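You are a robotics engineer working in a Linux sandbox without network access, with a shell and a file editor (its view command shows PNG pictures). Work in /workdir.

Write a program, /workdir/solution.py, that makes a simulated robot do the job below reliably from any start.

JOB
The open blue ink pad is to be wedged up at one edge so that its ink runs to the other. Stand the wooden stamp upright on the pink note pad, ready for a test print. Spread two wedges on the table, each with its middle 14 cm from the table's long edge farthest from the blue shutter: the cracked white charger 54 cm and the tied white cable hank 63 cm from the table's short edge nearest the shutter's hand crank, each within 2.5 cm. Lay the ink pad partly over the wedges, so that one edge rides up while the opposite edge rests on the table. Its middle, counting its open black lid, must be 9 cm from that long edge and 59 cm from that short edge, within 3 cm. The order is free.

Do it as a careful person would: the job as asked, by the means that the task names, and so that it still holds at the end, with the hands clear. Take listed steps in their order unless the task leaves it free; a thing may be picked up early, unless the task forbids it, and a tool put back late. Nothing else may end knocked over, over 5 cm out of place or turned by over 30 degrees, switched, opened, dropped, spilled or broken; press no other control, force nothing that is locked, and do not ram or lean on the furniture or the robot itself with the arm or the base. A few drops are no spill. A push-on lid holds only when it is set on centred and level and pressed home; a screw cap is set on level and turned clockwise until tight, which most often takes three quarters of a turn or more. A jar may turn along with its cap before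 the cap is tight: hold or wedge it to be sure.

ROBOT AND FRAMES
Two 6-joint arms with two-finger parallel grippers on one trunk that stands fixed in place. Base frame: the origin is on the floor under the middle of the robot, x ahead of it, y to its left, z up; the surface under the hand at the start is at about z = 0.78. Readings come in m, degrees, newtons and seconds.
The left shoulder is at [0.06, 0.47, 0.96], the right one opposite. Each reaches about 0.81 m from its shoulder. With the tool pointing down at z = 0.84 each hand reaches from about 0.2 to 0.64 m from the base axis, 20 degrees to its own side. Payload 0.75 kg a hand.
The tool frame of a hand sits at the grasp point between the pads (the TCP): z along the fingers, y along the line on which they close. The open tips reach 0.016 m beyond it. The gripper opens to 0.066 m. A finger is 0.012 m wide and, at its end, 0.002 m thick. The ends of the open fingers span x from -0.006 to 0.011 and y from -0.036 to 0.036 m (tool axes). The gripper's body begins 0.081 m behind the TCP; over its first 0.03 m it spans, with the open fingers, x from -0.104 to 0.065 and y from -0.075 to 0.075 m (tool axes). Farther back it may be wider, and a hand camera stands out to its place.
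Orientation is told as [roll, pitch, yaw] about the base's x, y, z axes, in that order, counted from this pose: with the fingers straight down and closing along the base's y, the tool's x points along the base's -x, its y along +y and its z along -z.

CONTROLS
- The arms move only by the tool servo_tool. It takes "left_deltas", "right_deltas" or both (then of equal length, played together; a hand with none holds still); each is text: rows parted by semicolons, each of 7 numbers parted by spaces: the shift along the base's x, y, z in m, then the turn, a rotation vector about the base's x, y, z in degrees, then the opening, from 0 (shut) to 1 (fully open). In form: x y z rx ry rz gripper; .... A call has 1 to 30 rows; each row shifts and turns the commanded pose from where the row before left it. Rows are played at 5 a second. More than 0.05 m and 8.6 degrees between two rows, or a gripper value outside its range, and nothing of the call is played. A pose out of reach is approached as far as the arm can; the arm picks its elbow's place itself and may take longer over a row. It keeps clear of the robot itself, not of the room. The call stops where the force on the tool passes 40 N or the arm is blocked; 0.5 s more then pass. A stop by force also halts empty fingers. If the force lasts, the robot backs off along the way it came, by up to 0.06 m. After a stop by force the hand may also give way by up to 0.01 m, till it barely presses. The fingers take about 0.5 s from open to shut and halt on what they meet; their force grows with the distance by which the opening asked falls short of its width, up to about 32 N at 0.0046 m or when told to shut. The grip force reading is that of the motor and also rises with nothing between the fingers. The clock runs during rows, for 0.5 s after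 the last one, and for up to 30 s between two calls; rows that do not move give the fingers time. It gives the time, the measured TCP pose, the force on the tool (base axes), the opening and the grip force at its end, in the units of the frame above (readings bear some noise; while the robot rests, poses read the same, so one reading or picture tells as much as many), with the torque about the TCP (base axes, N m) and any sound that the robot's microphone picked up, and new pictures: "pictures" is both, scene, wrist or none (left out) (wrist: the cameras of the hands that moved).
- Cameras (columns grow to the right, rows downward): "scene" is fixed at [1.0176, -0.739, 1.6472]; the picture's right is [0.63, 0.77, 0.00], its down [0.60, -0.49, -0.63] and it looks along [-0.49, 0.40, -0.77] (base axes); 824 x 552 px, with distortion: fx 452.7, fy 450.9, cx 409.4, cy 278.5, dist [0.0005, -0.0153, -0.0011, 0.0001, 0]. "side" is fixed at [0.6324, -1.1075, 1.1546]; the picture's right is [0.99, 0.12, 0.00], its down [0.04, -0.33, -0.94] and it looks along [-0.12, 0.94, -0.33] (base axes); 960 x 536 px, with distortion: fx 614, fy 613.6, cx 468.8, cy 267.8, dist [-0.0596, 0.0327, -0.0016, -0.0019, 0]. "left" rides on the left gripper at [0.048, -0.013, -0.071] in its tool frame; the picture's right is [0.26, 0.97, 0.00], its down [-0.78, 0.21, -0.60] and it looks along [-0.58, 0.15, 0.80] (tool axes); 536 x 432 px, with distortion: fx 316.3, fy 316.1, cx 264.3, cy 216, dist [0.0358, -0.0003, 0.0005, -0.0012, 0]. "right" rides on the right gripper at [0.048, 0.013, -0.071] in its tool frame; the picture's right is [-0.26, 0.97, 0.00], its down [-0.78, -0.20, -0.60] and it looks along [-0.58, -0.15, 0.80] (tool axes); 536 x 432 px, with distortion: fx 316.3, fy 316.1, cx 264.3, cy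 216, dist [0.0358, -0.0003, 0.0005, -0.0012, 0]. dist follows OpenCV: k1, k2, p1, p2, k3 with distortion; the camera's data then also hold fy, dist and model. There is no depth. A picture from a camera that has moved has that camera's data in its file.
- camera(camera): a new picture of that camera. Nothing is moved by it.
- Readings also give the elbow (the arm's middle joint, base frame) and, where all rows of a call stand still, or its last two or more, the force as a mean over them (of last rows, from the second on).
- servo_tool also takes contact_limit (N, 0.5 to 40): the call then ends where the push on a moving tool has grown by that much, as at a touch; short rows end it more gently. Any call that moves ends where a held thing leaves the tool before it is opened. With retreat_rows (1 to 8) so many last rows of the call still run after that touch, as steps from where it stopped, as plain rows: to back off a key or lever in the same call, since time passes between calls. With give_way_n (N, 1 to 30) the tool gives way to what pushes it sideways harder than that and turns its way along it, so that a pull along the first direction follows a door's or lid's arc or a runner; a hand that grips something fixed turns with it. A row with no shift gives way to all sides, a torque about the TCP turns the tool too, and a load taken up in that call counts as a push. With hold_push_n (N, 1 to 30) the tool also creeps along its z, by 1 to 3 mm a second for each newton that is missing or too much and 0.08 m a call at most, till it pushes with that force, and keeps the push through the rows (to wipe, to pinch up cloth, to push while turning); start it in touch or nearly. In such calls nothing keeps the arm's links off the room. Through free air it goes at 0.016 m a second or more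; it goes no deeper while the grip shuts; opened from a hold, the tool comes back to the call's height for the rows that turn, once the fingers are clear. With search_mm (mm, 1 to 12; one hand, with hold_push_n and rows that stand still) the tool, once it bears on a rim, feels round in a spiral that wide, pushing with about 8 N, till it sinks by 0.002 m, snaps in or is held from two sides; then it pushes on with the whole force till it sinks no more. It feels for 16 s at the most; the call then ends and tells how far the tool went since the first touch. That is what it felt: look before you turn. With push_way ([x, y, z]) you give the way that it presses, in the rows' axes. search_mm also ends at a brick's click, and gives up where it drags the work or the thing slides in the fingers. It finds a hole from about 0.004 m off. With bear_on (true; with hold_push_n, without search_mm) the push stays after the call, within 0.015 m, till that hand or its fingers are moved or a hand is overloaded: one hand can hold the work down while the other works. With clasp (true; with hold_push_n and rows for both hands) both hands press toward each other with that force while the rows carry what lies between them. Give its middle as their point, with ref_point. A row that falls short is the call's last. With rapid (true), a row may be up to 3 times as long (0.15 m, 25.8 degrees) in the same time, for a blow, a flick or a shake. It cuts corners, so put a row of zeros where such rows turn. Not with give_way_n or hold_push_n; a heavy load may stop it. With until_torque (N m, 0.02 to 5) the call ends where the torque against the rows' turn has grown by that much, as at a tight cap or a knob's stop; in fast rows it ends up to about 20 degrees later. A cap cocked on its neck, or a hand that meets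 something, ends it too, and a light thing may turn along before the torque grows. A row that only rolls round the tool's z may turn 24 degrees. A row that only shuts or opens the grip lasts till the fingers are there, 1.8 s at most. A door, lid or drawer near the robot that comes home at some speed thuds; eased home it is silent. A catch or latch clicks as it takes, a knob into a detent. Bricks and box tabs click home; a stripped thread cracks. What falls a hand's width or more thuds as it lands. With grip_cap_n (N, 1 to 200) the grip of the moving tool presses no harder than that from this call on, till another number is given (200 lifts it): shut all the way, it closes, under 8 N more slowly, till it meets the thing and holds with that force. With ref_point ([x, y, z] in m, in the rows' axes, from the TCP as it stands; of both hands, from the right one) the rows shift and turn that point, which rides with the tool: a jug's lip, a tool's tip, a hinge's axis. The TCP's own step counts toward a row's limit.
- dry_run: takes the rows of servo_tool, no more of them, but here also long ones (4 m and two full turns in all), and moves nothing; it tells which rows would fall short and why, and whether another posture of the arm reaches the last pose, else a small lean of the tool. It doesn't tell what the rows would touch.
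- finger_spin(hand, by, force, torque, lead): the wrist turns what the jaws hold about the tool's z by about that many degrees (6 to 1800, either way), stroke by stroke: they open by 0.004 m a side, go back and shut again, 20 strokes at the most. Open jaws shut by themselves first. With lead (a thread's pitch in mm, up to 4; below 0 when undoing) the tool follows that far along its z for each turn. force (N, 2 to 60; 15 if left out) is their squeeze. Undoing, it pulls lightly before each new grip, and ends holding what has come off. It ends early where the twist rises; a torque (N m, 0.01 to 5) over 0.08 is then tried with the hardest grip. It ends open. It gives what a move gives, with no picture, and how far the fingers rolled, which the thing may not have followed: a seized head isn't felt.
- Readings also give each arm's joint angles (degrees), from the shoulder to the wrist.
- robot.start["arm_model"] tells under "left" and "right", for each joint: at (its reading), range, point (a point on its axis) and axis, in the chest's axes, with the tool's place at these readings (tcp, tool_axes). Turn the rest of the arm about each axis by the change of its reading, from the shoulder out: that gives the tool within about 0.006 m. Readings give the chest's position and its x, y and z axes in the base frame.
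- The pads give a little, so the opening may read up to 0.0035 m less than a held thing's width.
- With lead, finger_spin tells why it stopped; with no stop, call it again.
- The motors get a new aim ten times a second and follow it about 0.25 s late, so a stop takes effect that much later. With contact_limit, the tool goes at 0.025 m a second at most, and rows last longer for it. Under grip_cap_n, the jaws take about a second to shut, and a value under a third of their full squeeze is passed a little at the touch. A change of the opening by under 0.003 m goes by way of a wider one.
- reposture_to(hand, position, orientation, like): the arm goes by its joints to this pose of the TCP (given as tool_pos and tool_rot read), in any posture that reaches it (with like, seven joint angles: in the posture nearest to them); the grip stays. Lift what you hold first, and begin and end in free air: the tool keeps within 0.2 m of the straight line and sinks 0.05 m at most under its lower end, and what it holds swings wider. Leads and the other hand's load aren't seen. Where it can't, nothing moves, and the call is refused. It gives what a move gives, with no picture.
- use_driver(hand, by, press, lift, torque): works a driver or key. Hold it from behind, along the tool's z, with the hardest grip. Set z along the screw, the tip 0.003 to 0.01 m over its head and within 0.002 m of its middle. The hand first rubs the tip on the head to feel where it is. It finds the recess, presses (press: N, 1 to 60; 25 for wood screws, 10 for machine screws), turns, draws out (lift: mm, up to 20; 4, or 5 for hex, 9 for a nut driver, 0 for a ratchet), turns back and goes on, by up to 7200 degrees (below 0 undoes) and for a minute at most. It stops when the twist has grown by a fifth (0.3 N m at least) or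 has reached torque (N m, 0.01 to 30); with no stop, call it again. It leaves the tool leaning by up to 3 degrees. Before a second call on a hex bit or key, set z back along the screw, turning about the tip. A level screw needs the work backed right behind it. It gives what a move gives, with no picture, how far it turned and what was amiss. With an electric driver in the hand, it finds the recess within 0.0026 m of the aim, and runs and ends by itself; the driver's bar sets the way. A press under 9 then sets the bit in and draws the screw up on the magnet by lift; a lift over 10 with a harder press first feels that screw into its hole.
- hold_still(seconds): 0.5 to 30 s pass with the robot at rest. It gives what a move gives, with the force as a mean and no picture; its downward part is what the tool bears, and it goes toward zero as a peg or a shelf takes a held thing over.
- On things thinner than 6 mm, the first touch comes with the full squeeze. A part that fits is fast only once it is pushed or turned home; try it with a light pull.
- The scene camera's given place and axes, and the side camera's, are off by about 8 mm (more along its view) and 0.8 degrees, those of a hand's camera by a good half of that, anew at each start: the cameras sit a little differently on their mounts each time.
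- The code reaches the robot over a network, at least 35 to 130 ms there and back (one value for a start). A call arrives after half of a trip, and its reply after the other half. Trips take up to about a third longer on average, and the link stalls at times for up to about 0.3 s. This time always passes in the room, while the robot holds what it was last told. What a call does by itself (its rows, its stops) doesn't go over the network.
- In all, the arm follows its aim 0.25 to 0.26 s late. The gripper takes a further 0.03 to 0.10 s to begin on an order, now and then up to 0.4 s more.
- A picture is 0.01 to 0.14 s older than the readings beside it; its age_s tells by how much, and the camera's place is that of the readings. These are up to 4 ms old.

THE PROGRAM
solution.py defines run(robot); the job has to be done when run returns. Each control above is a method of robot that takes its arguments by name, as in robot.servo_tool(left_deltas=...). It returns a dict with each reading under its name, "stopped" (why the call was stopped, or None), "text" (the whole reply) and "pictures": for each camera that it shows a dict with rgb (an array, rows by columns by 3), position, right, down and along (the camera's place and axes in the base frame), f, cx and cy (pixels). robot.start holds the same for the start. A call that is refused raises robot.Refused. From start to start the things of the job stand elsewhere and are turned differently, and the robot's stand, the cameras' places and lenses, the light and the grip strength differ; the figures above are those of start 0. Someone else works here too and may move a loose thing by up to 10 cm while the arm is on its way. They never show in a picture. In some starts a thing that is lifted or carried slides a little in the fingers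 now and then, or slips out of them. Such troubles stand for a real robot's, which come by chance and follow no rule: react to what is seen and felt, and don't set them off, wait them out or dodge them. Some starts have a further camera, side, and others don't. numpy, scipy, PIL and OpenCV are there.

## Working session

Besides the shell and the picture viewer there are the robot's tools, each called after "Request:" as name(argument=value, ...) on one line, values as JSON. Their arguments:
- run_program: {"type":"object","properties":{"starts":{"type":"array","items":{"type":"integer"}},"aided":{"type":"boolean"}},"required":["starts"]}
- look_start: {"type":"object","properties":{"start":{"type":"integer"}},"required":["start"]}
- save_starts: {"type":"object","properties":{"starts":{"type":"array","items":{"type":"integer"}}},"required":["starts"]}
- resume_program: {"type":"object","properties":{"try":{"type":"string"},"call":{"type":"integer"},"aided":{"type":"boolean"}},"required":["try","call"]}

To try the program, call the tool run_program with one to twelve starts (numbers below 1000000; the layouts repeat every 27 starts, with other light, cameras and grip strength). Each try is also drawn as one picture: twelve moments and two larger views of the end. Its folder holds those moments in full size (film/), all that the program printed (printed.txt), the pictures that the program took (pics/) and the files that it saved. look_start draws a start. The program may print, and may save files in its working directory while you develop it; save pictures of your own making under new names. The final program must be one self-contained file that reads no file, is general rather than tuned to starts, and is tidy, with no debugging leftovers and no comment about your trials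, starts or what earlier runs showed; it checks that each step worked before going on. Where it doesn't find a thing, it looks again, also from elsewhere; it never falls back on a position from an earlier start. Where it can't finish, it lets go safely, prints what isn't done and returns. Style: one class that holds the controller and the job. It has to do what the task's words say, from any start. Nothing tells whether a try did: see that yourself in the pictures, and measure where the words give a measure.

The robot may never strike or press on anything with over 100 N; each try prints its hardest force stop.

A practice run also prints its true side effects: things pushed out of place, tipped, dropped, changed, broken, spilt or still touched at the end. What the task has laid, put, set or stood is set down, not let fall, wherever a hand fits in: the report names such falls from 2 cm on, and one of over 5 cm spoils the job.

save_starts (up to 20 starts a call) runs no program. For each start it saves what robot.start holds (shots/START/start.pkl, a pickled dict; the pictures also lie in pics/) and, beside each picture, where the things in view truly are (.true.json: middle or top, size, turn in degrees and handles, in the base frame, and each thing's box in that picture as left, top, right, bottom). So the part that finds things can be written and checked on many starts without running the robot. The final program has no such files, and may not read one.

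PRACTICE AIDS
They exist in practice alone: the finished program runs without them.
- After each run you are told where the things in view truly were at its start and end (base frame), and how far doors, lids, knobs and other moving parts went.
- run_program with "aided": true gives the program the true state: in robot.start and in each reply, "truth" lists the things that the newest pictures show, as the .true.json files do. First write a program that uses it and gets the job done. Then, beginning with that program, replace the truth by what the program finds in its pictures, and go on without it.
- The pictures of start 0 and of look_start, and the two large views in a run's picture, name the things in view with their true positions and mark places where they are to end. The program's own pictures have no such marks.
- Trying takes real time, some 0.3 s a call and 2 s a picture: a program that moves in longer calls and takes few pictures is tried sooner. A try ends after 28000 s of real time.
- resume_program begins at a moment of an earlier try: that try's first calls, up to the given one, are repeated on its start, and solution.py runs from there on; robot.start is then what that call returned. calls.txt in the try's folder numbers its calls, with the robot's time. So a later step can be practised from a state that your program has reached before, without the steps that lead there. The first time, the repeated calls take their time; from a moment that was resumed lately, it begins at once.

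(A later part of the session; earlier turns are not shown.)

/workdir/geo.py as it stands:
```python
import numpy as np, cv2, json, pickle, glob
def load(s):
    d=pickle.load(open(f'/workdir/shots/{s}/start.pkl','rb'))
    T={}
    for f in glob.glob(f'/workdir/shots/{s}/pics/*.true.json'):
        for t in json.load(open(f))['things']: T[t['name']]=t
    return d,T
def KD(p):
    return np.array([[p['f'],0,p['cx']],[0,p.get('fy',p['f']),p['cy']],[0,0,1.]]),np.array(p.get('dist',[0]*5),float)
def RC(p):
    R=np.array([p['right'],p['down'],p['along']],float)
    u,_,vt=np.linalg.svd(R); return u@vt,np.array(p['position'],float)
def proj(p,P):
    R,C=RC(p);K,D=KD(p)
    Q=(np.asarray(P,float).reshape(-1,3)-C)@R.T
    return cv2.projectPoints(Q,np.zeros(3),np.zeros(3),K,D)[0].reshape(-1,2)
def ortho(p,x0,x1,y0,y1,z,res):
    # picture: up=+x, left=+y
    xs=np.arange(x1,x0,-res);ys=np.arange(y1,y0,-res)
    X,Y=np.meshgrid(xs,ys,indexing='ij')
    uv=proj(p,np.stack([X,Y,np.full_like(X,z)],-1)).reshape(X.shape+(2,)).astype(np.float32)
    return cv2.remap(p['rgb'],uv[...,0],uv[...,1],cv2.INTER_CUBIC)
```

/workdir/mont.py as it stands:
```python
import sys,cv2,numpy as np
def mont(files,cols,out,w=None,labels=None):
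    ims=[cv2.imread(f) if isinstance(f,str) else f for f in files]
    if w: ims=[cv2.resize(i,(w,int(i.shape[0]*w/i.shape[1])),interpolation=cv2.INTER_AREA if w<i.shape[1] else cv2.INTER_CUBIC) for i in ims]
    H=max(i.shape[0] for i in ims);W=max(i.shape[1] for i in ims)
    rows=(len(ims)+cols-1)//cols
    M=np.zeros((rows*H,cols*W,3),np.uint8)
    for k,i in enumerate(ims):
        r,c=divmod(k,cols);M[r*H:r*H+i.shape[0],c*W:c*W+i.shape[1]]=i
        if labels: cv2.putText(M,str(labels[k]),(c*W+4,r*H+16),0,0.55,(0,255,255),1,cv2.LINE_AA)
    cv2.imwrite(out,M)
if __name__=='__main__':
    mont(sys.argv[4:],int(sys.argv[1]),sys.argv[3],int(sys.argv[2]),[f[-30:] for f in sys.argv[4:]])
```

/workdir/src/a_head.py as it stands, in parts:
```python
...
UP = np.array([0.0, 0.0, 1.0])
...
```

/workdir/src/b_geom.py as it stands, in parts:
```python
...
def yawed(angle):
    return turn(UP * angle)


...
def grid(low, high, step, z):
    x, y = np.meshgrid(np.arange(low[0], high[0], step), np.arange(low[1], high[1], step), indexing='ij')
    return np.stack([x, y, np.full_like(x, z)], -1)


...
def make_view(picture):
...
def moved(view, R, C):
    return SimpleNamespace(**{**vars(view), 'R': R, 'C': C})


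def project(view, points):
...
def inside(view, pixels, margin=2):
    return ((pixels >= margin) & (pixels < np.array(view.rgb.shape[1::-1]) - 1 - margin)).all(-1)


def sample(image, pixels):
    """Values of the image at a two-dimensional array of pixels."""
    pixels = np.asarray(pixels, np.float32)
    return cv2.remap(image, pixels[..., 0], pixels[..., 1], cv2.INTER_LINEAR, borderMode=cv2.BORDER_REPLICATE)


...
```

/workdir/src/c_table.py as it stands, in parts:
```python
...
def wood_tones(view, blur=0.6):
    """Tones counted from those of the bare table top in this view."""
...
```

View /workdir/v/a.png

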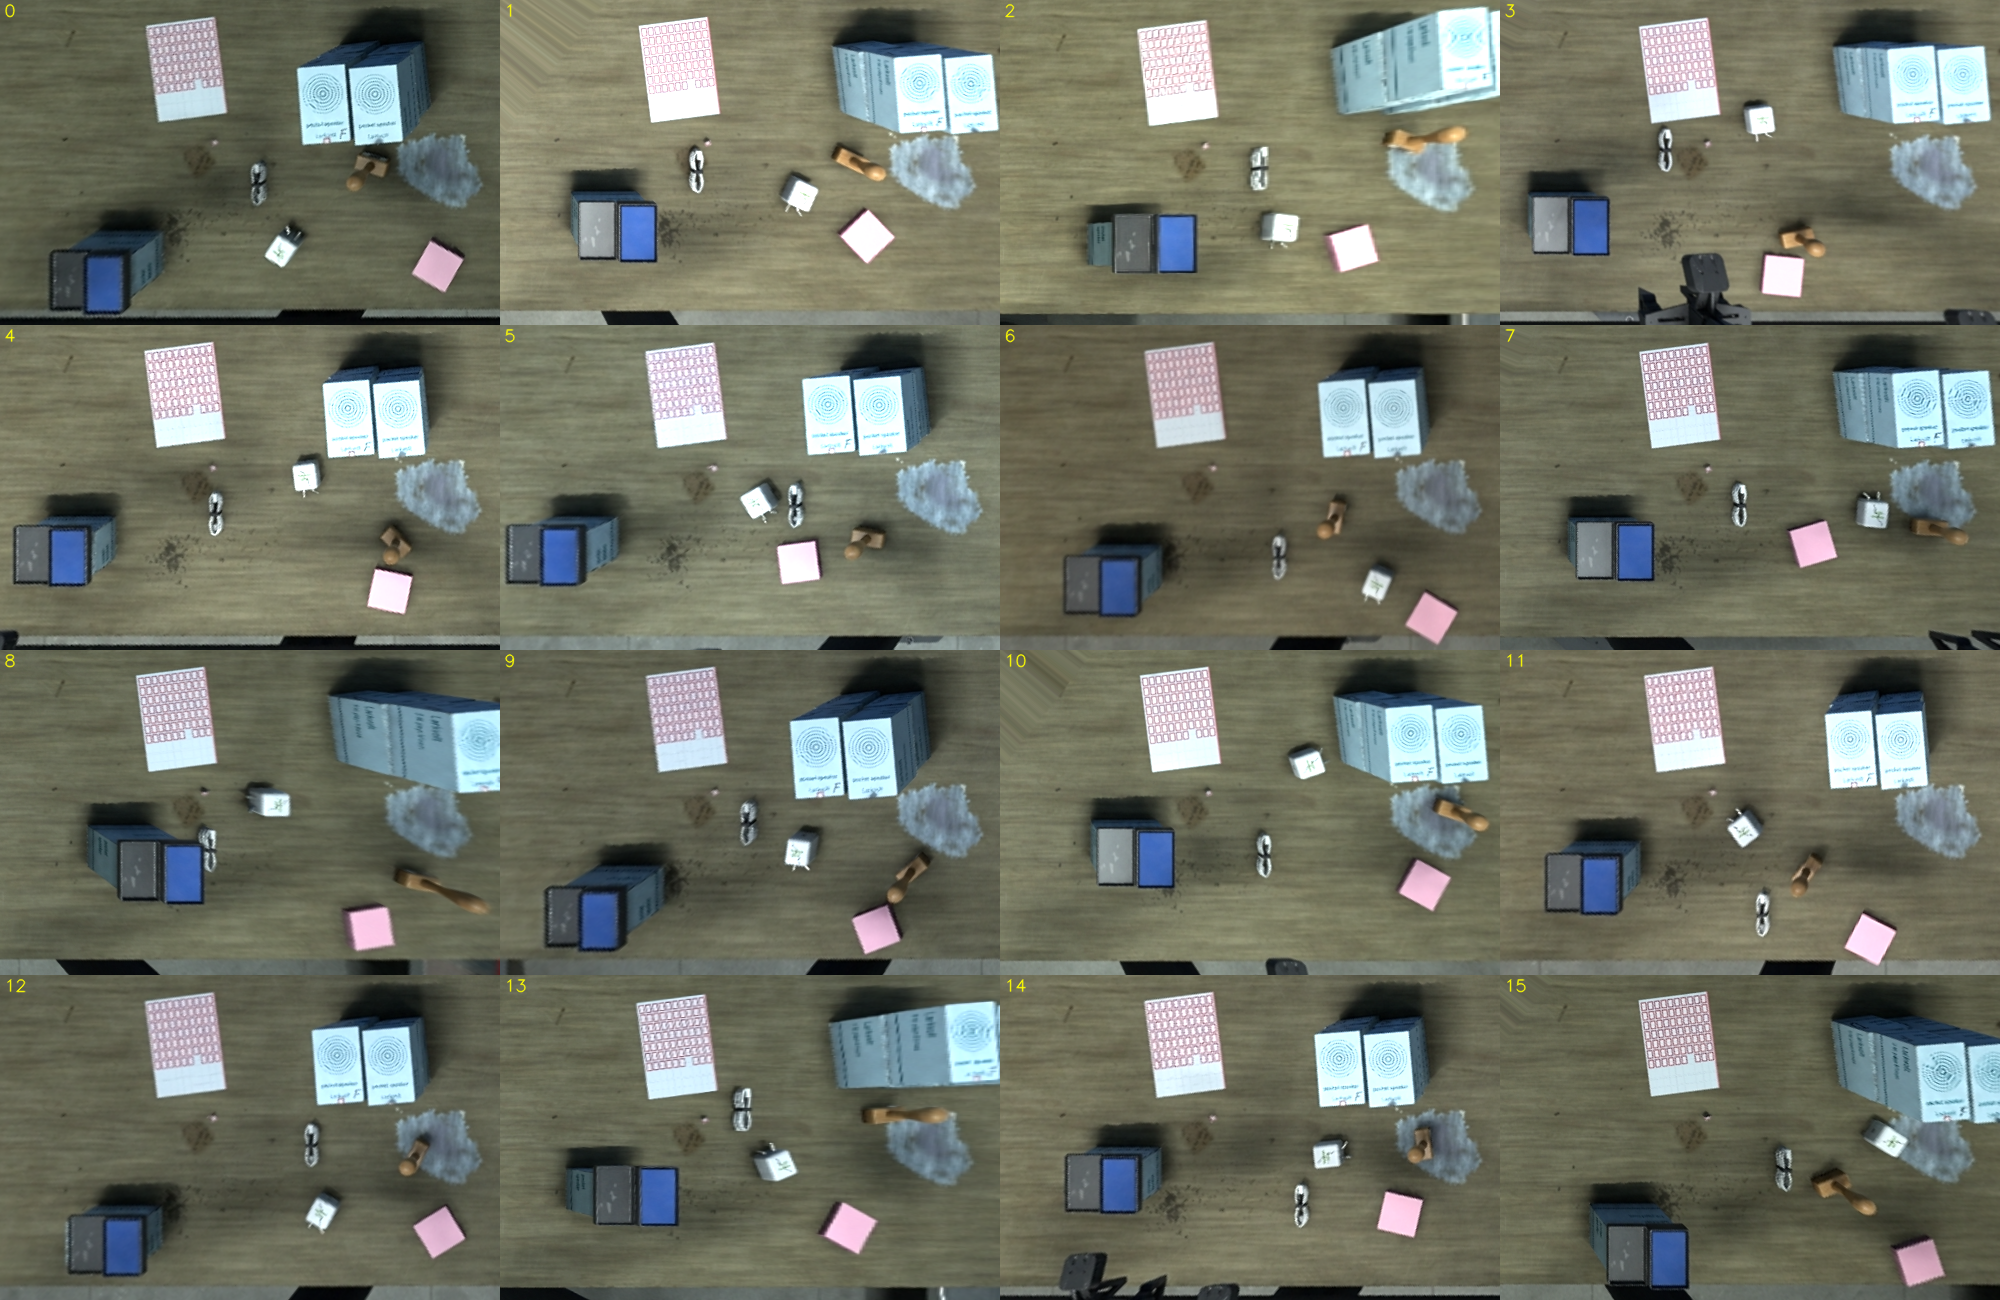

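```bash
cd /workdir && cat > src/d_things.py <<'EOF'


# ---------------------------------------------------------------- the things and how they look

def face(length, width, z, x=0.0, y=0.0):
    """Points that fill a level rectangle."""
    a, b = np.meshgrid(np.linspace(-0.5, 0.5, 6), np.linspace(-0.5, 0.5, 6))
    return np.c_[x + length * a.ravel(), y + width * b.ravel(), np.full(a.size, z)]


def rim(length, width, z, x=0.0, y=0.0):
    """Points along the sides of a level rectangle."""
    share, end = np.linspace(-0.42, 0.42, 8), np.full(8, 0.5)
    return np.c_[x + length * np.r_[share, share, end, -end], y + width * np.r_[end, -end, share, share], np.full(32, z)]


def hoop(length, width, z, x=0.0):
    """Points along a level ellipse."""
    angle = np.arange(16) * np.pi / 8
    return np.c_[x + length / 2 * np.cos(angle), width / 2 * np.sin(angle), np.full(16, z)]


def loops(z):
    return np.r_[hoop(0.038, 0.018, z, -0.022), hoop(0.038, 0.018, z, 0.022)]


# A thing's origin is the middle of its underside, and fingers close along its y. Its solids are (middle, size).
# Its looks are (colour, weight, points); under a negative weight the points should not show the colour.
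MODELS = {
    'stack': SimpleNamespace(
        solids=[((0, 0, 0.061), (0.145, 0.19, 0.122))],
        looks=[('lit carton', 2, np.r_[face(0.11, 0.15, 0.122), rim(0.128, 0.168, 0.122)]),
               ('carton', 1, rim(0.125, 0.165, 0.004)), ('lit carton', -1, rim(0.145, 0.185, 0.122))]),
    'pad': SimpleNamespace(
        solids=[((0, 0, 0.008), (0.11, 0.144, 0.016))],
        looks=[('felt', 2, np.r_[face(0.09, 0.05, 0.014, y=-0.037), rim(0.103, 0.063, 0.014, y=-0.037)]),
               ('felt', -1, rim(0.109, 0.069, 0.016, y=-0.037)), ('grey', 1, rim(0.105, 0.065, 0.006, y=0.037))]),
    'notes': SimpleNamespace(
        solids=[((0, 0, 0.005), (0.076, 0.076, 0.01))],
        looks=[('pink', 2, np.r_[face(0.06, 0.06, 0.01), rim(0.074, 0.074, 0.01), rim(0.074, 0.074, 0.002)]),
               ('pink', -1, rim(0.11, 0.11, 0.005))]),
    'stamp': SimpleNamespace(
        solids=[((0, 0, 0.01), (0.062, 0.032, 0.02)), ((0, 0, 0.049), (0.031, 0.031, 0.058))],
        looks=[('orange', 2, np.r_[hoop(0.013, 0.013, 0.034), hoop(0.024, 0.024, 0.05), hoop(0.029, 0.029, 0.062),
                                   hoop(0.02, 0.02, 0.072)]),
               ('orange', 1, rim(0.058, 0.028, 0.018)), ('orange', -1, rim(0.09, 0.06, 0.01))]),
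    'charger': SimpleNamespace(
        solids=[((-0.009, 0, 0.013), (0.052, 0.046, 0.026)), ((0.026, 0, 0.013), (0.018, 0.03, 0.006))],
        looks=[('white', 2, np.r_[face(0.036, 0.03, 0.026, -0.009), rim(0.046, 0.04, 0.025, -0.009)]),
               ('grey', 1, rim(0.049, 0.043, 0.005, -0.009)), ('white', -1, rim(0.055, 0.049, 0.024, -0.009)),
               ('light', -1, rim(0.11, 0.1, 0.013, -0.009)),
               ('grey', 0.3, np.linspace((0.021, 0.0095, 0.013), (0.033, 0.0095, 0.013), 8))]),
    'hank': SimpleNamespace(
        solids=[((0, 0, 0.008), (0.088, 0.026, 0.016))],
        looks=[('light', 2, np.r_[loops(0.013), loops(0.005)]), ('grey', 1, np.r_[loops(0.014), loops(0.003)]),
               ('light', -0.5, face(0.004, 0.012, 0.015)), ('light', -1, rim(0.115, 0.055, 0.008))]),
}


def colours(view):
    """Evidence, from -1 to 1, for each colour at each pixel; 0 where the view is hidden."""
    if 'colours' not in view.memo:
        def ramp(value, none, full):
            return ((value - none) / (full - none)).clip(0, 1)

        light, red, yellow = np.moveaxis(wood_tones(view), 2, 0)
        grey = ramp(yellow, -0.05, -0.13) * ramp(abs(red + 0.05), 0.13, 0.07)
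        carton = ramp(red, -0.11, -0.18) * ramp(yellow, -0.65, -0.55)
        found = {'grey': grey, 'white': grey * ramp(light, 0.4, 0.7), 'light': grey * ramp(light, 0.0, 0.35),
                 'carton': carton, 'lit carton': carton * ramp(light, 0.45, 0.7), 'felt': ramp(yellow, -0.4, -0.6),
                 'pink': ramp(red, 0.05, 0.16) * ramp(yellow, -0.06, -0.2),
                 'orange': ramp(red, 0.05, 0.14) * ramp(yellow, -0.1, 0.0)}
        view.memo['colours'] = {name: 2 * share - 1 for name, share in found.items()}
    return view.memo['colours']


def hide(view, points):
    """Blank the evidence behind a convex body."""
    outline = cv2.convexHull(np.round(project(view, points)).astype(np.int32))
    for evidence in colours(view).values():
        cv2.fillConvexPoly(evidence, outline, 0.0)


def axes_of(pose):
    """Axes of a pose, which is (x, y, z, roll, pitch, yaw)."""
    return Rotation.from_euler('xyz', np.asarray(pose)[..., 3:]).as_matrix()


def likeness(view, name, poses, every=1):
    """How well the view shows the thing at each pose, at most 1."""
    axes, total = axes_of(poses).transpose(0, 2, 1), 0
    for colour, weight, points in MODELS[name].looks:
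        pixels = project(view, poses[:, None, :3] + points[::every] @ axes).astype(np.float32)
        total += weight * cv2.remap(colours(view)[colour], pixels, None, cv2.INTER_LINEAR).mean(1)
    return total / sum(abs(weight) for _, weight, _ in MODELS[name].looks)


def refine(view, name, pose, spread):
    """The best likeness within some spread of a pose, and the pose that has it."""
    random, spread = np.random.default_rng(0), np.array(spread, float)
    for _ in range(9):
        poses = pose + spread * random.standard_normal((160, 6))
        best = poses[np.argsort(likeness(view, name, poses))[-16:]]
        pose, spread = best.mean(0), 0.4 * spread + 0.6 * best.std(0)
    return likeness(view, name, pose[None])[0], pose


def search(view, name, low, high, z, roll=0.0):
    """The best likeness of a thing that rests at height z between two corners, and the pose that has it."""
    colour, _, points = MODELS[name].looks[0]
    places, yaws = grid(low, high, 0.007, z), np.radians(np.arange(0, 360, 15))
    middle = axes_of([0, 0, 0, roll, 0, 0]) @ points.mean(0)
    pixels = project(view, places + middle[2] * UP)
    nearby = sample(cv2.dilate(colours(view)[colour], np.ones((7, 7))), pixels)
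    places = places[(nearby > 0.3) & inside(view, pixels)][:1300]
    poses = [np.c_[places - yawed(yaw) @ (middle * (1, 1, 0)), np.tile((roll, 0, yaw), (len(places), 1))] for yaw in yaws]
    poses, results = np.concatenate(poses), [(-1.0, None)]
    if len(poses):
        poses = poses[np.argsort(-likeness(view, name, poses, every=3))]
    while len(poses) and len(results) <= 6:
        results.append(refine(view, name, poses[0], (0.004, 0.004, 0, 0, 0, 0.12)))
        apart = poses - poses[0]
        poses = poses[(np.linalg.norm(apart[:, :2], axis=1) > 0.03) | (np.cos(apart[:, 5]) < 0.75)]
    return max(results, key=lambda result: result[0])
EOF
cat > t15.py <<'EOF'
import numpy as np, pickle, cv2, time, sys
exec(''.join(open(f'src/{f}.py').read() for f in ('a_head','b_geom','c_table','d_things')))
from geo import load
from mont import mont
views=pickle.load(open('v/views.pkl','rb'))
NAMES={'pad':('ink pad',0,360),'notes':('sticky notes',0,90),'stamp':('rubber stamp',0,180),'charger':('cracked wall charger',-90,360),'hank':('tied cable hank',90,180)}
def corners(name,pose,k=None):
    return [(np.array(m)+np.array([[i,j,k] for i in(-.5,.5) for j in(-.5,.5) for k in(-.5,.5)])*s)@axes_of(pose).T+pose[:3] for m,s in MODELS[name].solids]
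for s in range(int(sys.argv[1]),int(sys.argv[2])):
    d,T=load(s); v=moved(make_view(d['pictures']['scene']),*views[s][:2])
    centre=np.r_[T['packing table']['top'][:2],0]
    o=f'{s:2d} ';t=time.time()
    for name in MODELS:
        sc,p=search(v,name,(-.37,-.58),(.3,.58),.78+(.061 if name=='pad' else 0))
        if name=='stack': o+=f'stack {sc:.2f} {np.round(p[:2]*1000)} {np.degrees(p[5])%180:.0f} | '
        else:
            n,dy,sym=NAMES[name]; e=(p[:2]-(np.array(T[n]['centre'])-centre)[:2])*1000
            ey=(np.degrees(p[5])-T[n]['yaw']-dy+sym/2)%sym-sym/2
            o+=f'{name[:3]} {sc:.2f} {e[0]:4.0f},{e[1]:3.0f},{ey:4.0f} | '
        for c in corners(name,p): hide(v,c)
    print(o,round(time.time()-t,1),flush=True)
EOF
python3 t15.py 0 20 > v/o1 & python3 t15.py 20 40 > v/o2; wait; cat v/o1 v/o2
```

```text
 0 stack 0.72 [  95. -319.] 2 | pad 0.56   -3,  0,   4 | not 0.98   -1, -1,   1 | sta 0.58 -172,891,  88 | cha 0.89  -16,  8,-179 | han 0.63  172, 99,  42 |  3.8
 1 stack 0.85 [  95. -322.] 3 | pad 0.91   -1,  0,   0 | not 0.99   -1, -2,   0 | sta 0.87    2,  5,  -2 | cha 0.86   -1, -1,   4 | han 0.66  147,-11,  40 |  3.7
 2 stack 0.80 [  94. -326.] 2 | pad 0.82   -2,  0,   1 | not 0.98   -0, -2,  -1 | sta 0.68   -1,  1,   3 | cha 0.82   -2, -1,   3 | han 0.75   -1, -1,  -2 |  3.8
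 3 stack 0.90 [  94. -322.] 2 | pad 0.94   -1,  0,   0 | not 1.00   -0, -2,   0 | sta 0.89    3,  3,  -4 | cha 0.82   -0, -1,   3 | han 0.66  104,-74,  42 |  3.5
 4 stack 0.69 [  92. -319.] 2 | pad 0.73   -0,  1,   1 | not 0.98   -0, -2,   1 | sta 0.63   -3, -2, -38 | cha 0.81    0, -2,   1 | han 0.71   -1, -1,  -1 |  3.7
 5 stack 0.71 [  91. -319.] 3 | pad 0.63    0,  1,  -0 | not 0.97    0, -1,   1 | sta 0.71    2, -4,   5 | cha 0.84   -0, -1,   2 | han 0.65  165,173,  43 |  3.4
 6 stack 0.78 [  93. -323.] 0 | pad 0.67    0,  1,  -0 | not 0.98   -0, -1,   2 | sta 0.72   -3, -0,  -7 | cha 0.83   -1, -2,   4 | han 0.73   -1, -1,   0 |  3.3
 7 stack 0.87 [  96. -323.] 3 | pad 0.91   -2, -1,   0 | not 1.00   -1, -2,   1 | sta 0.70   -0,  4,  -2 | cha 0.75  157,346, 100 | han 0.74   -1, -2,   0 |  2.9
 8 stack 0.88 [  93. -324.] 2 | pad 0.81   -1, -2,   2 | not 0.99   -2, -3,   1 | sta 0.70    1,  4,  -3 | cha 0.89    0,-18,-180 | han 0.62  206, 17,  39 |  3.3
 9 stack 0.74 [  94. -318.] 3 | pad 0.59   -1,  1,  -0 | not 0.97   -1, -1,   3 | sta 0.71    2, -4,  -1 | cha 0.86   -0, -1,   0 | han 0.64  151, 78,  42 |  3.1
10 stack 0.86 [  95. -323.] 2 | pad 0.92   -0, -1,   0 | not 0.99   -0, -3,  -0 | sta 0.74    2,  1,   0 | cha 0.87   -0, -0,   2 | han 0.72   -0, -2,  -0 |  2.7
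11 stack 0.70 [  92. -320.] 3 | pad 0.70    0,  1,   0 | not 0.97   -1, -1,  -1 | sta 0.76    0, -2,   4 | cha 0.82   -1, -1,   3 | han 0.75    0, -2,   2 |  3.0
12 stack 0.76 [  92. -321.] 2 | pad 0.64    0,  3,   1 | not 1.00    1, -2,   0 | sta 0.64   -4, -1, -11 | cha 0.85    0, -2,   1 | han 0.71   -0, -1,   1 |  3.0
13 stack 0.89 [  93. -324.] 3 | pad 0.86   -1, -1,   1 | not 0.99   -1, -4,  -0 | sta 0.62    1,  4,   4 | cha 0.80   -1,  0,   2 | han 0.77    0, -1,  -4 |  2.9
14 stack 0.74 [  94. -319.] 1 | pad 0.74   -0,  1,   0 | not 0.99    0, -1,  -1 | sta 0.62   -2, -2, -18 | cha 0.80    1, -1,   4 | han 0.72   -1, -0,   0 |  3.0
15 stack 0.85 [  95. -323.] 3 | pad 0.80   -2, -2,   1 | not 0.98   -2, -3,   2 | sta 0.79    1,  0,  -6 | cha 0.80   -0, -1,  -0 | han 0.61  194,165,  44 |  3.3
16 stack 0.80 [  95. -321.] 3 | pad 0.84   -2, -0,   1 | not 0.97   -2, -2,  -1 | sta 0.40    1,  2,   8 | cha 0.85   -0,  0,   0 | han 0.66   -1, -1,  -0 |  2.8
17 stack 0.61 [  91. -318.] 3 | pad 0.57   -1,  1,   0 | not 0.98   -1, -1,  -0 | sta 0.36    1,  0,  24 | cha 0.86   -0, -2,  -1 | han 0.66  195, 10,  43 |  3.4
18 stack 0.84 [  96. -322.] 3 | pad 0.85   -2, -1,   1 | not 0.99   -1, -3,  -1 | sta 0.81    1,  3,   1 | cha 0.84   -1, -1,   2 | han 0.65  174,-89,  40 |  3.5
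19 stack 0.80 [  90. -320.] 4 | pad 0.66    0,  1,  -0 | not 0.98    0, -0,  -0 | sta 0.67   -2, -2,  -7 | cha 0.79   -1, -1,  -0 | han 0.64  113, 86,  41 |  3.3
20 stack 0.86 [  93. -322.] 3 | pad 0.88   -0,  0,   0 | not 0.99   -0, -2,  -1 | sta 0.90   -2,  2,  -0 | cha 0.86   -2, -0,   3 | han 0.65   -1, -2,  -1 |  4.0
21 stack 0.75 [  93. -320.] 2 | pad 0.63   -1,  2,   1 | not 0.99   -0, -2,  -1 | sta 0.64    0, -2,  -1 | cha 0.88   -1, -1,   2 | han 0.71   -0, -1,   1 |  3.3
22 stack 0.86 [  95. -322.] 2 | pad 0.86   -1, -1,   1 | not 0.99    0, -2,  -0 | sta 0.81   -0,  2,   0 | cha 0.82    1,  0,   2 | han 0.64  170,121,  40 |  3.6
23 stack 0.85 [  91. -324.] 3 | pad 0.81   -2, -1,   2 | not 0.99   -1, -3,  -0 | sta 0.55    5, 13, -16 | cha 0.86   -0,  0,   2 | han 0.62    1, -1,  -2 |  3.6
24 stack 0.68 [  91. -320.] 3 | pad 0.72   -0,  0,   1 | not 0.99   -1, -2,   0 | sta 0.66   -0, -2,   1 | cha 0.90   -1, -1,   2 | han 0.66   56,183,  44 |  3.3
25 stack 0.85 [  96. -322.] 3 | pad 0.86   -2, -1,   1 | not 0.99   -1, -2,  -2 | sta 0.79    2,  3,  -4 | cha 0.89   -1, -1,   3 | han 0.68   -1, -2,   0 |  3.5
26 stack 0.80 [  90. -320.] 3 | pad 0.54   -0,  3,   0 | not 0.99   -2, -0,  -0 | sta 0.55   -0, -4,   1 | cha 0.85  -17,  5, 179 | han 0.63  166,-43,  42 |  3.4
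27 stack 0.75 [  92. -319.] 2 | pad 0.60   -0,  1,   1 | not 0.98   -0, -1,  -0 | sta 0.65   -0, -1,   2 | cha 0.89   -0, -0,   3 | han 0.65  172, 99,  43 |  2.4
28 stack 0.86 [  96. -323.] 3 | pad 0.86   -1, -2,   0 | not 0.99   -1, -4,  -1 | sta 0.81    1,  1,  -1 | cha 0.84   -0, -2,   3 | han 0.63  148,-10,  40 |  3.2
29 stack 0.69 [  96. -319.] 4 | pad 0.65    0,  2,   0 | not 0.98   -0, -0,   0 | sta 0.83   -1,  1,  25 | cha 0.82    0, -2,   2 | han 0.70   -1,  0,   1 |  3.1
30 stack 0.86 [  92. -324.] 3 | pad 0.89   -2, -1,   1 | not 0.99   -1, -3,   0 | sta 0.86    1,  1,  -4 | cha 0.76   41,133, -90 | han 0.52   83, -4,  65 |  3.0
31 stack 0.67 [  94. -325.] 1 | pad 0.74   -1, -0,   0 | not 0.99   -0, -2,  -1 | sta 0.71    3, -3,  -3 | cha 0.86    0, -3,   3 | han 0.77   -1, -2,   1 |  2.7
32 stack 0.77 [  91. -321.] 3 | pad 0.68   -1,  0,   0 | not 1.00    1, -1,   0 | sta 0.91   -1, -2,   0 | cha 0.87   14,  7,-179 | han 0.73   -1,  0,   0 |  3.0
33 stack 0.78 [  95. -320.] 4 | pad 0.65   -0,  2,   0 | not 0.99   -1, -1,  -0 | sta 0.79   -2, -1,  -7 | cha 0.78   -2, -0,   2 | han 0.65  265,141,  42 |  3.0
34 stack 0.64 [  92. -320.] 4 | pad 0.62    0, -0,   1 | not 0.99   -0, -1,   0 | sta 0.62   -3, -1,  12 | cha 0.87    0, -1,   2 | han 0.69   -1, -2,   1 |  3.0
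35 stack 0.73 [  90. -319.] 1 | pad 0.60   -1,  2,   1 | not 0.97   -1, -1,   0 | sta 0.61    1, -3,   0 | cha 0.80   -1, -2,   0 | han 0.62  205, -0,  44 |  3.1
36 stack 0.89 [  94. -323.] 3 | pad 0.85   -0, -1,  -0 | not 1.00   -0, -3,  -1 | sta 0.78   -1,  1,  -9 | cha 0.82    0, -1,   4 | han 0.76    0, -1,  -3 |  3.1
37 stack 0.63 [  91. -318.] 3 | pad 0.62   -1,  0,   1 | not 0.98   -0, -1,  -1 | sta 0.54 -177,1050, -42 | cha 0.71   13,254, -12 | han 0.66   -0, -1,   1 |  3.2
38 stack 0.77 [  92. -320.] 1 | pad 0.63    0,  1,   1 | not 0.99   -0, -0,  -1 | sta 0.76   -0, -2,  -3 | cha 0.86   -1, -1,   3 | han 0.76   -0, -1,   1 |  3.4
39 stack 0.85 [  92. -322.] 1 | pad 0.87   -2,  0,   1 | not 0.99   -1, -3,   0 | sta 0.68    2,  5,   0 | cha 0.85   -1, -1,   3 | han 0.72   -1, -1,  -0 |  3.4
```

```bash
cd /workdir && cat > t16.py <<'EOF'
import numpy as np, pickle, cv2, time, sys
exec(''.join(open(f'src/{f}.py').read() for f in ('a_head','b_geom','c_table','d_things')))
from geo import load
from mont import mont
views=pickle.load(open('v/views.pkl','rb'))
ims=[]
name,key=sys.argv[1],sys.argv[2]
for s in map(int,sys.argv[3:]):
    d,T=load(s); v=moved(make_view(d['pictures']['scene']),*views[s][:2])
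    centre=np.r_[T['packing table']['top'][:2],0]
    u=project(v,np.array(T[name]['centre'])-centre).astype(int)
    w=np.s_[u[1]-30:u[1]+30,u[0]-30:u[0]+30]
    t=wood_tones(v)[w]
    for im in ((v.rgb[w][...,::-1]*1.4).clip(0,255), np.dstack([t[...,1]*600+128]*3), np.dstack([t[...,2]*500+128]*3), np.dstack([colours(v)[key][w]*127+128]*3)):
        ims.append(cv2.resize(im.clip(0,255).astype(np.uint8),(240,240),interpolation=cv2.INTER_NEAREST))
mont(ims,8,'v/a.png')
EOF
python3 t16.py 'rubber stamp' orange 0 16 17 23 26 37 4 14 13 34
```

```text
(no output)
```

View /workdir/v/a.png

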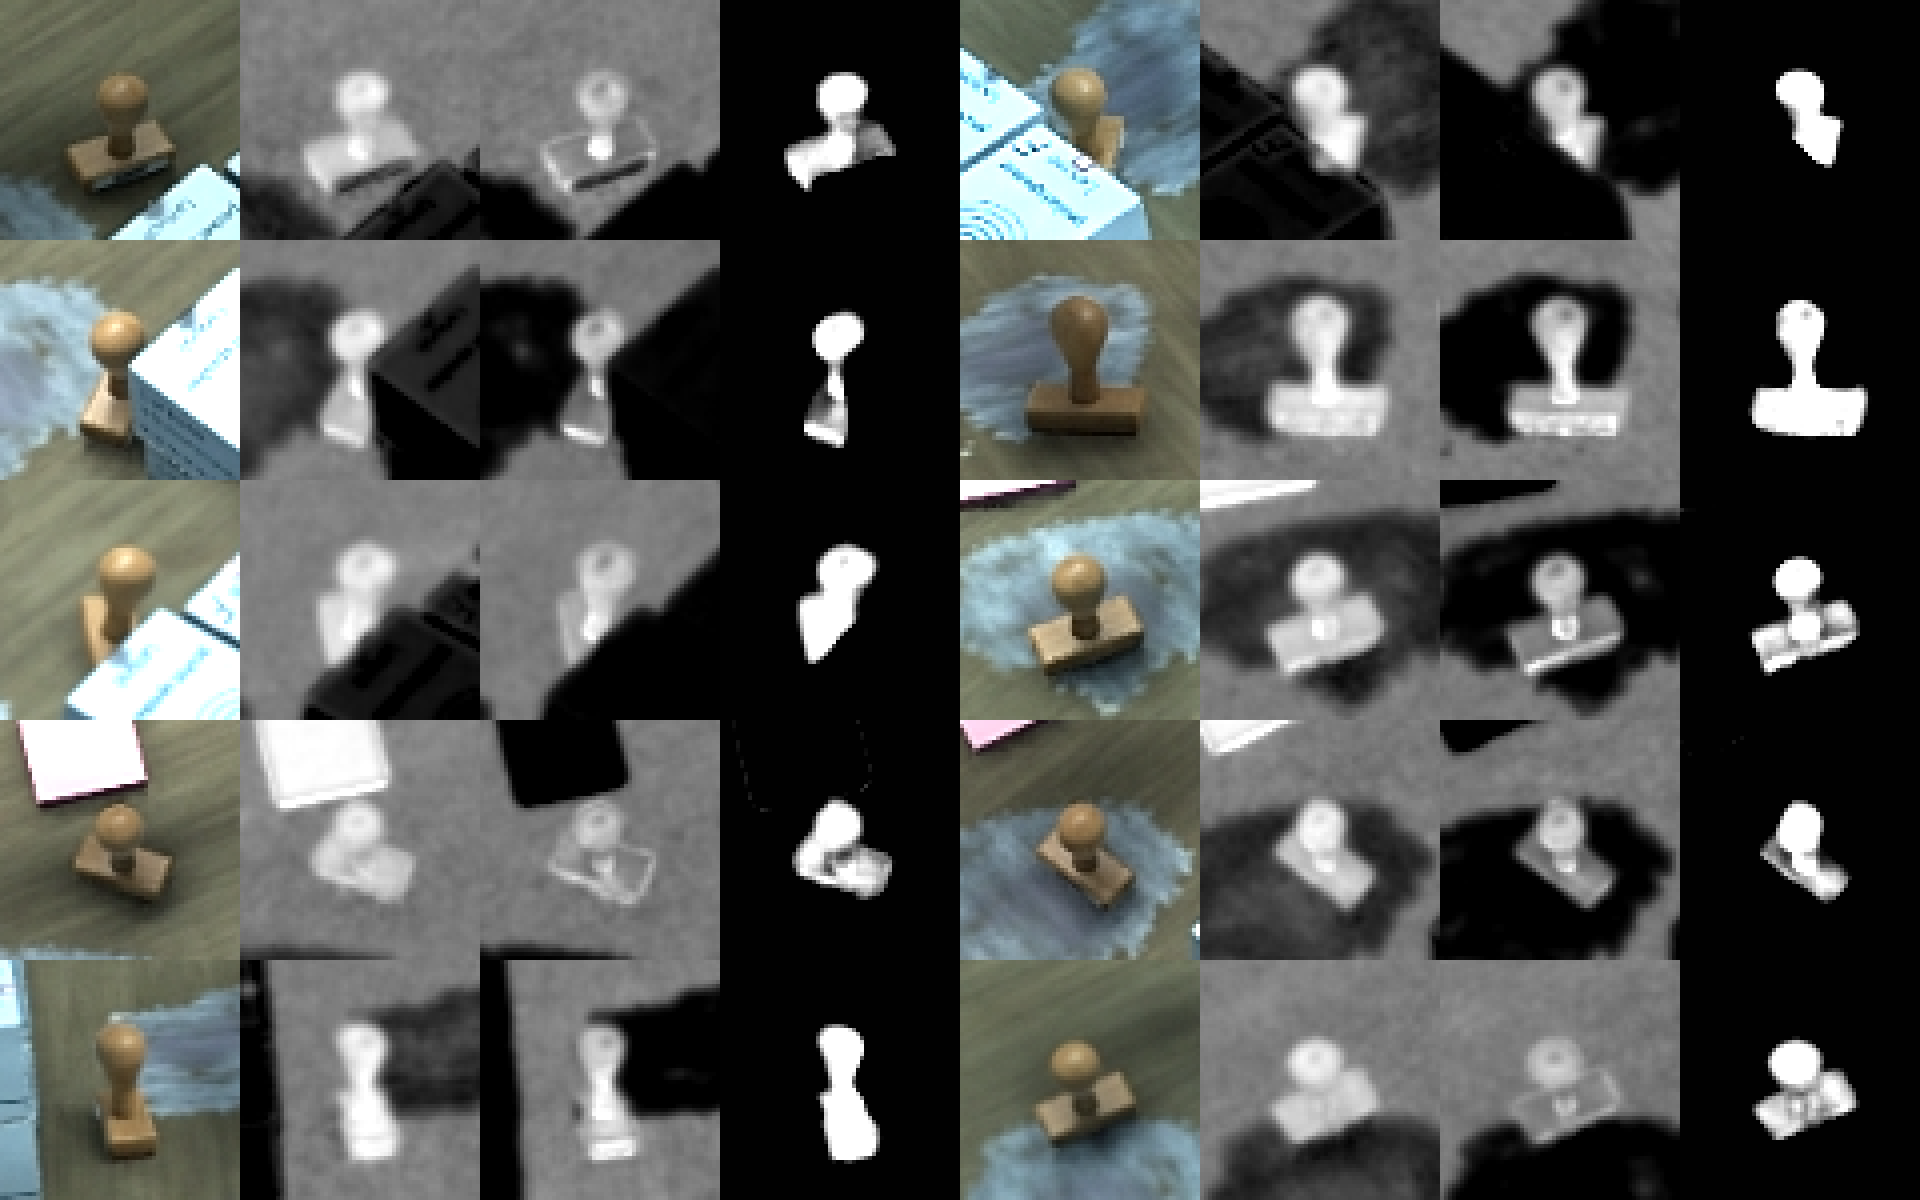

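```bash
cd /workdir && python3 - <<'EOF'
s=open('src/d_things.py').read()
s=s.replace("""               ('orange', 1, rim(0.058, 0.028, 0.018)), ('orange', -1, rim(0.09, 0.06, 0.01))]),""","""               ('orange', 1.5, np.r_[rim(0.059, 0.029, 0.018), rim(0.058, 0.028, 0.006)]),
               ('orange', -1, hoop(0.085, 0.085, 0.07))]),""")
s=s.replace("'orange': ramp(red, 0.05, 0.14) * ramp(yellow, -0.1, 0.0)}","'orange': ramp(red, 0.035, 0.11) * ramp(yellow, -0.18, -0.08)}")
s=s.replace("""    'notes': SimpleNamespace(""","""    'sheet': SimpleNamespace(
        solids=[((0, 0, 0), (0.208, 0.146, 0.001))],
        looks=[('paper', 2, np.r_[face(0.17, 0.11, 0), rim(0.196, 0.134, 0)]), ('paper', -1, rim(0.208, 0.146, 0))]),
    'notes': SimpleNamespace(""")
s=s.replace("""                 'pink':""","""                 'paper': ramp(light, 0.3, 0.55) * ramp(red, -0.18, -0.11),
                 'pink':""")
open('src/d_things.py','w').write(s)
s=open('t15.py').read()
s=s.replace("if name=='stack': o+=f'stack","if name in('stack','sheet'): o+=f'{name}")
open('t15.py','w').write(s)
EOF
python3 t15.py 0 20 > v/o1 & python3 t15.py 20 40 > v/o2; wait; cat v/o1 v/o2 | cut -d'|' -f3,5-
```

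```text
 sheet 0.89 [106.  86.] 7 | sta 0.66   -3,  0,  13 | cha 0.89  -16,  8,-179 | han 0.51    0, -2,   0 |  3.5
 sheet 0.95 [107.  84.] 7 | sta 0.92   -1, -1,  -0 | cha 0.86   -1, -1,   4 | han 0.75   -0, -1,   0 |  3.5
 sheet 0.92 [107.  83.] 7 | sta 0.75    0, -6,  13 | cha 0.82   -2, -1,   3 | han 0.75   -1, -1,  -2 |  4.1
 sheet 0.94 [107.  85.] 8 | sta 0.87   -1, -0,  -3 | cha 0.82   -0, -1,   3 | han 0.74   -1, -2,  -1 |  4.0
 sheet 0.90 [107.  85.] 7 | sta 0.68   -2, -2,  -4 | cha 0.81    0, -2,   1 | han 0.71   -1, -1,  -1 |  4.0
 sheet 0.89 [106.  86.] 7 | sta 0.81   -1, -0,  10 | cha 0.84   -0, -1,   2 | han 0.62   -0, -1,   1 |  3.6
 sheet 0.94 [107.  85.] 8 | sta 0.85   -2, -0,   3 | cha 0.83   -1, -2,   4 | han 0.73   -1, -1,   0 |  3.5
 sheet 0.95 [107.  84.] 8 | sta 0.77   -2, -1,  -1 | cha 0.72   -1,  0,   1 | han 0.74   -1, -2,   0 |  3.3
 sheet 0.96 [107.  84.] 7 | sta 0.79   -1, -1, -10 | cha 0.89    0,-18,-180 | han 0.57    0, -1,  -2 |  4.1
 sheet 0.89 [106.  87.] 8 | sta 0.78   -4,  1,   1 | cha 0.86   -0, -1,   0 | han 0.58   -1, -0,  -0 |  4.5
 sheet 0.96 [107.  84.] 7 | sta 0.79   -2, -3,  -1 | cha 0.87   -0, -0,   2 | han 0.72   -0, -2,  -0 |  3.8
 sheet 0.94 [107.  85.] 7 | sta 0.86   -1, -1,   0 | cha 0.82   -1, -1,   3 | han 0.75    0, -2,   2 |  3.9
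 sheet 0.91 [107.  86.] 7 | sta 0.72   -4, -1, -10 | cha 0.85    0, -2,   1 | han 0.71   -0, -1,   1 |  3.9
 sheet 0.92 [107.  84.] 7 | sta 0.70   -2,  3,  -3 | cha 0.80   -1,  0,   2 | han 0.77    0, -1,  -4 |  4.0
 sheet 0.89 [107.  85.] 7 | sta 0.65   -1, -3, -27 | cha 0.80    1, -1,   4 | han 0.72   -1, -0,   0 |  3.8
 sheet 0.92 [106.  83.] 8 | sta 0.89   -2, -2, -10 | cha 0.80   -0, -1,  -0 | han 0.60    0, -2,  -1 |  3.7
 sheet 0.89 [107.  84.] 7 | sta 0.48    1,  1,  11 | cha 0.85   -0,  0,   0 | han 0.66   -1, -1,  -0 |  3.2
 sheet 0.91 [106.  86.] 7 | sta 0.51    1,  1,   2 | cha 0.86   -0, -2,  -1 | han 0.64   -1, -1,  -1 |  3.5
 sheet 0.93 [107.  84.] 7 | sta 0.84   -2, -0,   3 | cha 0.84   -1, -1,   2 | han 0.62   -0, -2,  -0 |  3.1
 sheet 0.88 [107.  86.] 7 | sta 0.77   -2,  1,  -3 | cha 0.79   -1, -1,  -0 | han 0.57   -1, -0,   1 |  2.6
 sheet 0.96 [107.  85.] 7 | sta 0.89   -2, -1,   6 | cha 0.86   -2, -0,   3 | han 0.65   -1, -2,  -1 |  3.5
 sheet 0.91 [106.  86.] 8 | sta 0.80   -2, -1,  -2 | cha 0.88   -1, -1,   2 | han 0.71   -0, -1,   1 |  3.4
 sheet 0.93 [107.  84.] 7 | sta 0.85   -1, -1,   0 | cha 0.82    1,  0,   2 | han 0.63    0, -1,  -1 |  3.9
 sheet 0.91 [107.  84.] 7 | sta 0.61    2,  4, -22 | cha 0.86   -0,  0,   2 | han 0.62    1, -1,  -2 |  3.7
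 sheet 0.92 [106.  85.] 8 | sta 0.74   -3, -1,  -0 | cha 0.90   -1, -1,   2 | han 0.76   -1, -2,   0 |  3.7
 sheet 0.92 [107.  85.] 8 | sta 0.84   -2, -1,  -4 | cha 0.89   -1, -1,   3 | han 0.68   -1, -2,   0 |  3.2
 sheet 0.90 [106.  88.] 7 | sta 0.76 -353,836, -58 | cha 0.85  -17,  5, 179 | han 0.59   -1, -1,   2 |  3.9
 sheet 0.91 [107.  86.] 7 | sta 0.75   -0, -1,   3 | cha 0.89   -0, -0,   3 | han 0.64   -1, -1,  -0 |  3.2
 sheet 0.92 [107.  83.] 8 | sta 0.91   -1, -1,  -2 | cha 0.84   -0, -2,   3 | han 0.69    0, -1,  -2 |  3.8
 sheet 0.89 [107.  87.] 7 | sta 0.85   -1,  1,   7 | cha 0.82    0, -2,   2 | han 0.70   -1,  0,   1 |  4.2
 sheet 0.90 [107.  84.] 7 | sta 0.92   -1, -0,  -4 | cha 0.75   18,  2,-179 | han 0.58   -0, -1,  -2 |  4.1
 sheet 0.87 [106.  84.] 8 | sta 0.73   -1, -3,  -8 | cha 0.86    0, -3,   3 | han 0.77   -1, -2,   1 |  4.0
 sheet 0.93 [107.  86.] 7 | sta 0.94   -1, -2,   1 | cha 0.87   14,  7,-179 | han 0.73   -1,  0,   0 |  4.3
 sheet 0.90 [107.  86.] 7 | sta 0.78   -2,  1, -16 | cha 0.78   -2, -0,   2 | han 0.64   -1, -1,   0 |  4.0
 sheet 0.92 [106.  85.] 8 | sta 0.73   -4, -0,  -0 | cha 0.87    0, -1,   2 | han 0.69   -1, -2,   1 |  3.8
 sheet 0.88 [106.  86.] 8 | sta 0.66   -4,  0,  10 | cha 0.80   -1, -2,   0 | han 0.51    0, -2,   0 |  4.2
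 sheet 0.92 [108.  84.] 8 | sta 0.82   -2, -4, -19 | cha 0.82    0, -1,   4 | han 0.76    0, -1,  -3 |  3.2
 sheet 0.90 [106.  86.] 8 | sta 0.54    1, -2,   9 | cha 0.27   -7, 16,-164 | han 0.66   -0, -1,   1 |  3.5
 sheet 0.93 [106.  86.] 8 | sta 0.89   -1, -1,   1 | cha 0.86   -1, -1,   3 | han 0.76   -0, -1,   1 |  3.3
 sheet 0.94 [107.  85.] 8 | sta 0.59   -1,  0, -10 | cha 0.85   -1, -1,   3 | han 0.72   -1, -1,  -0 |  2.7
```

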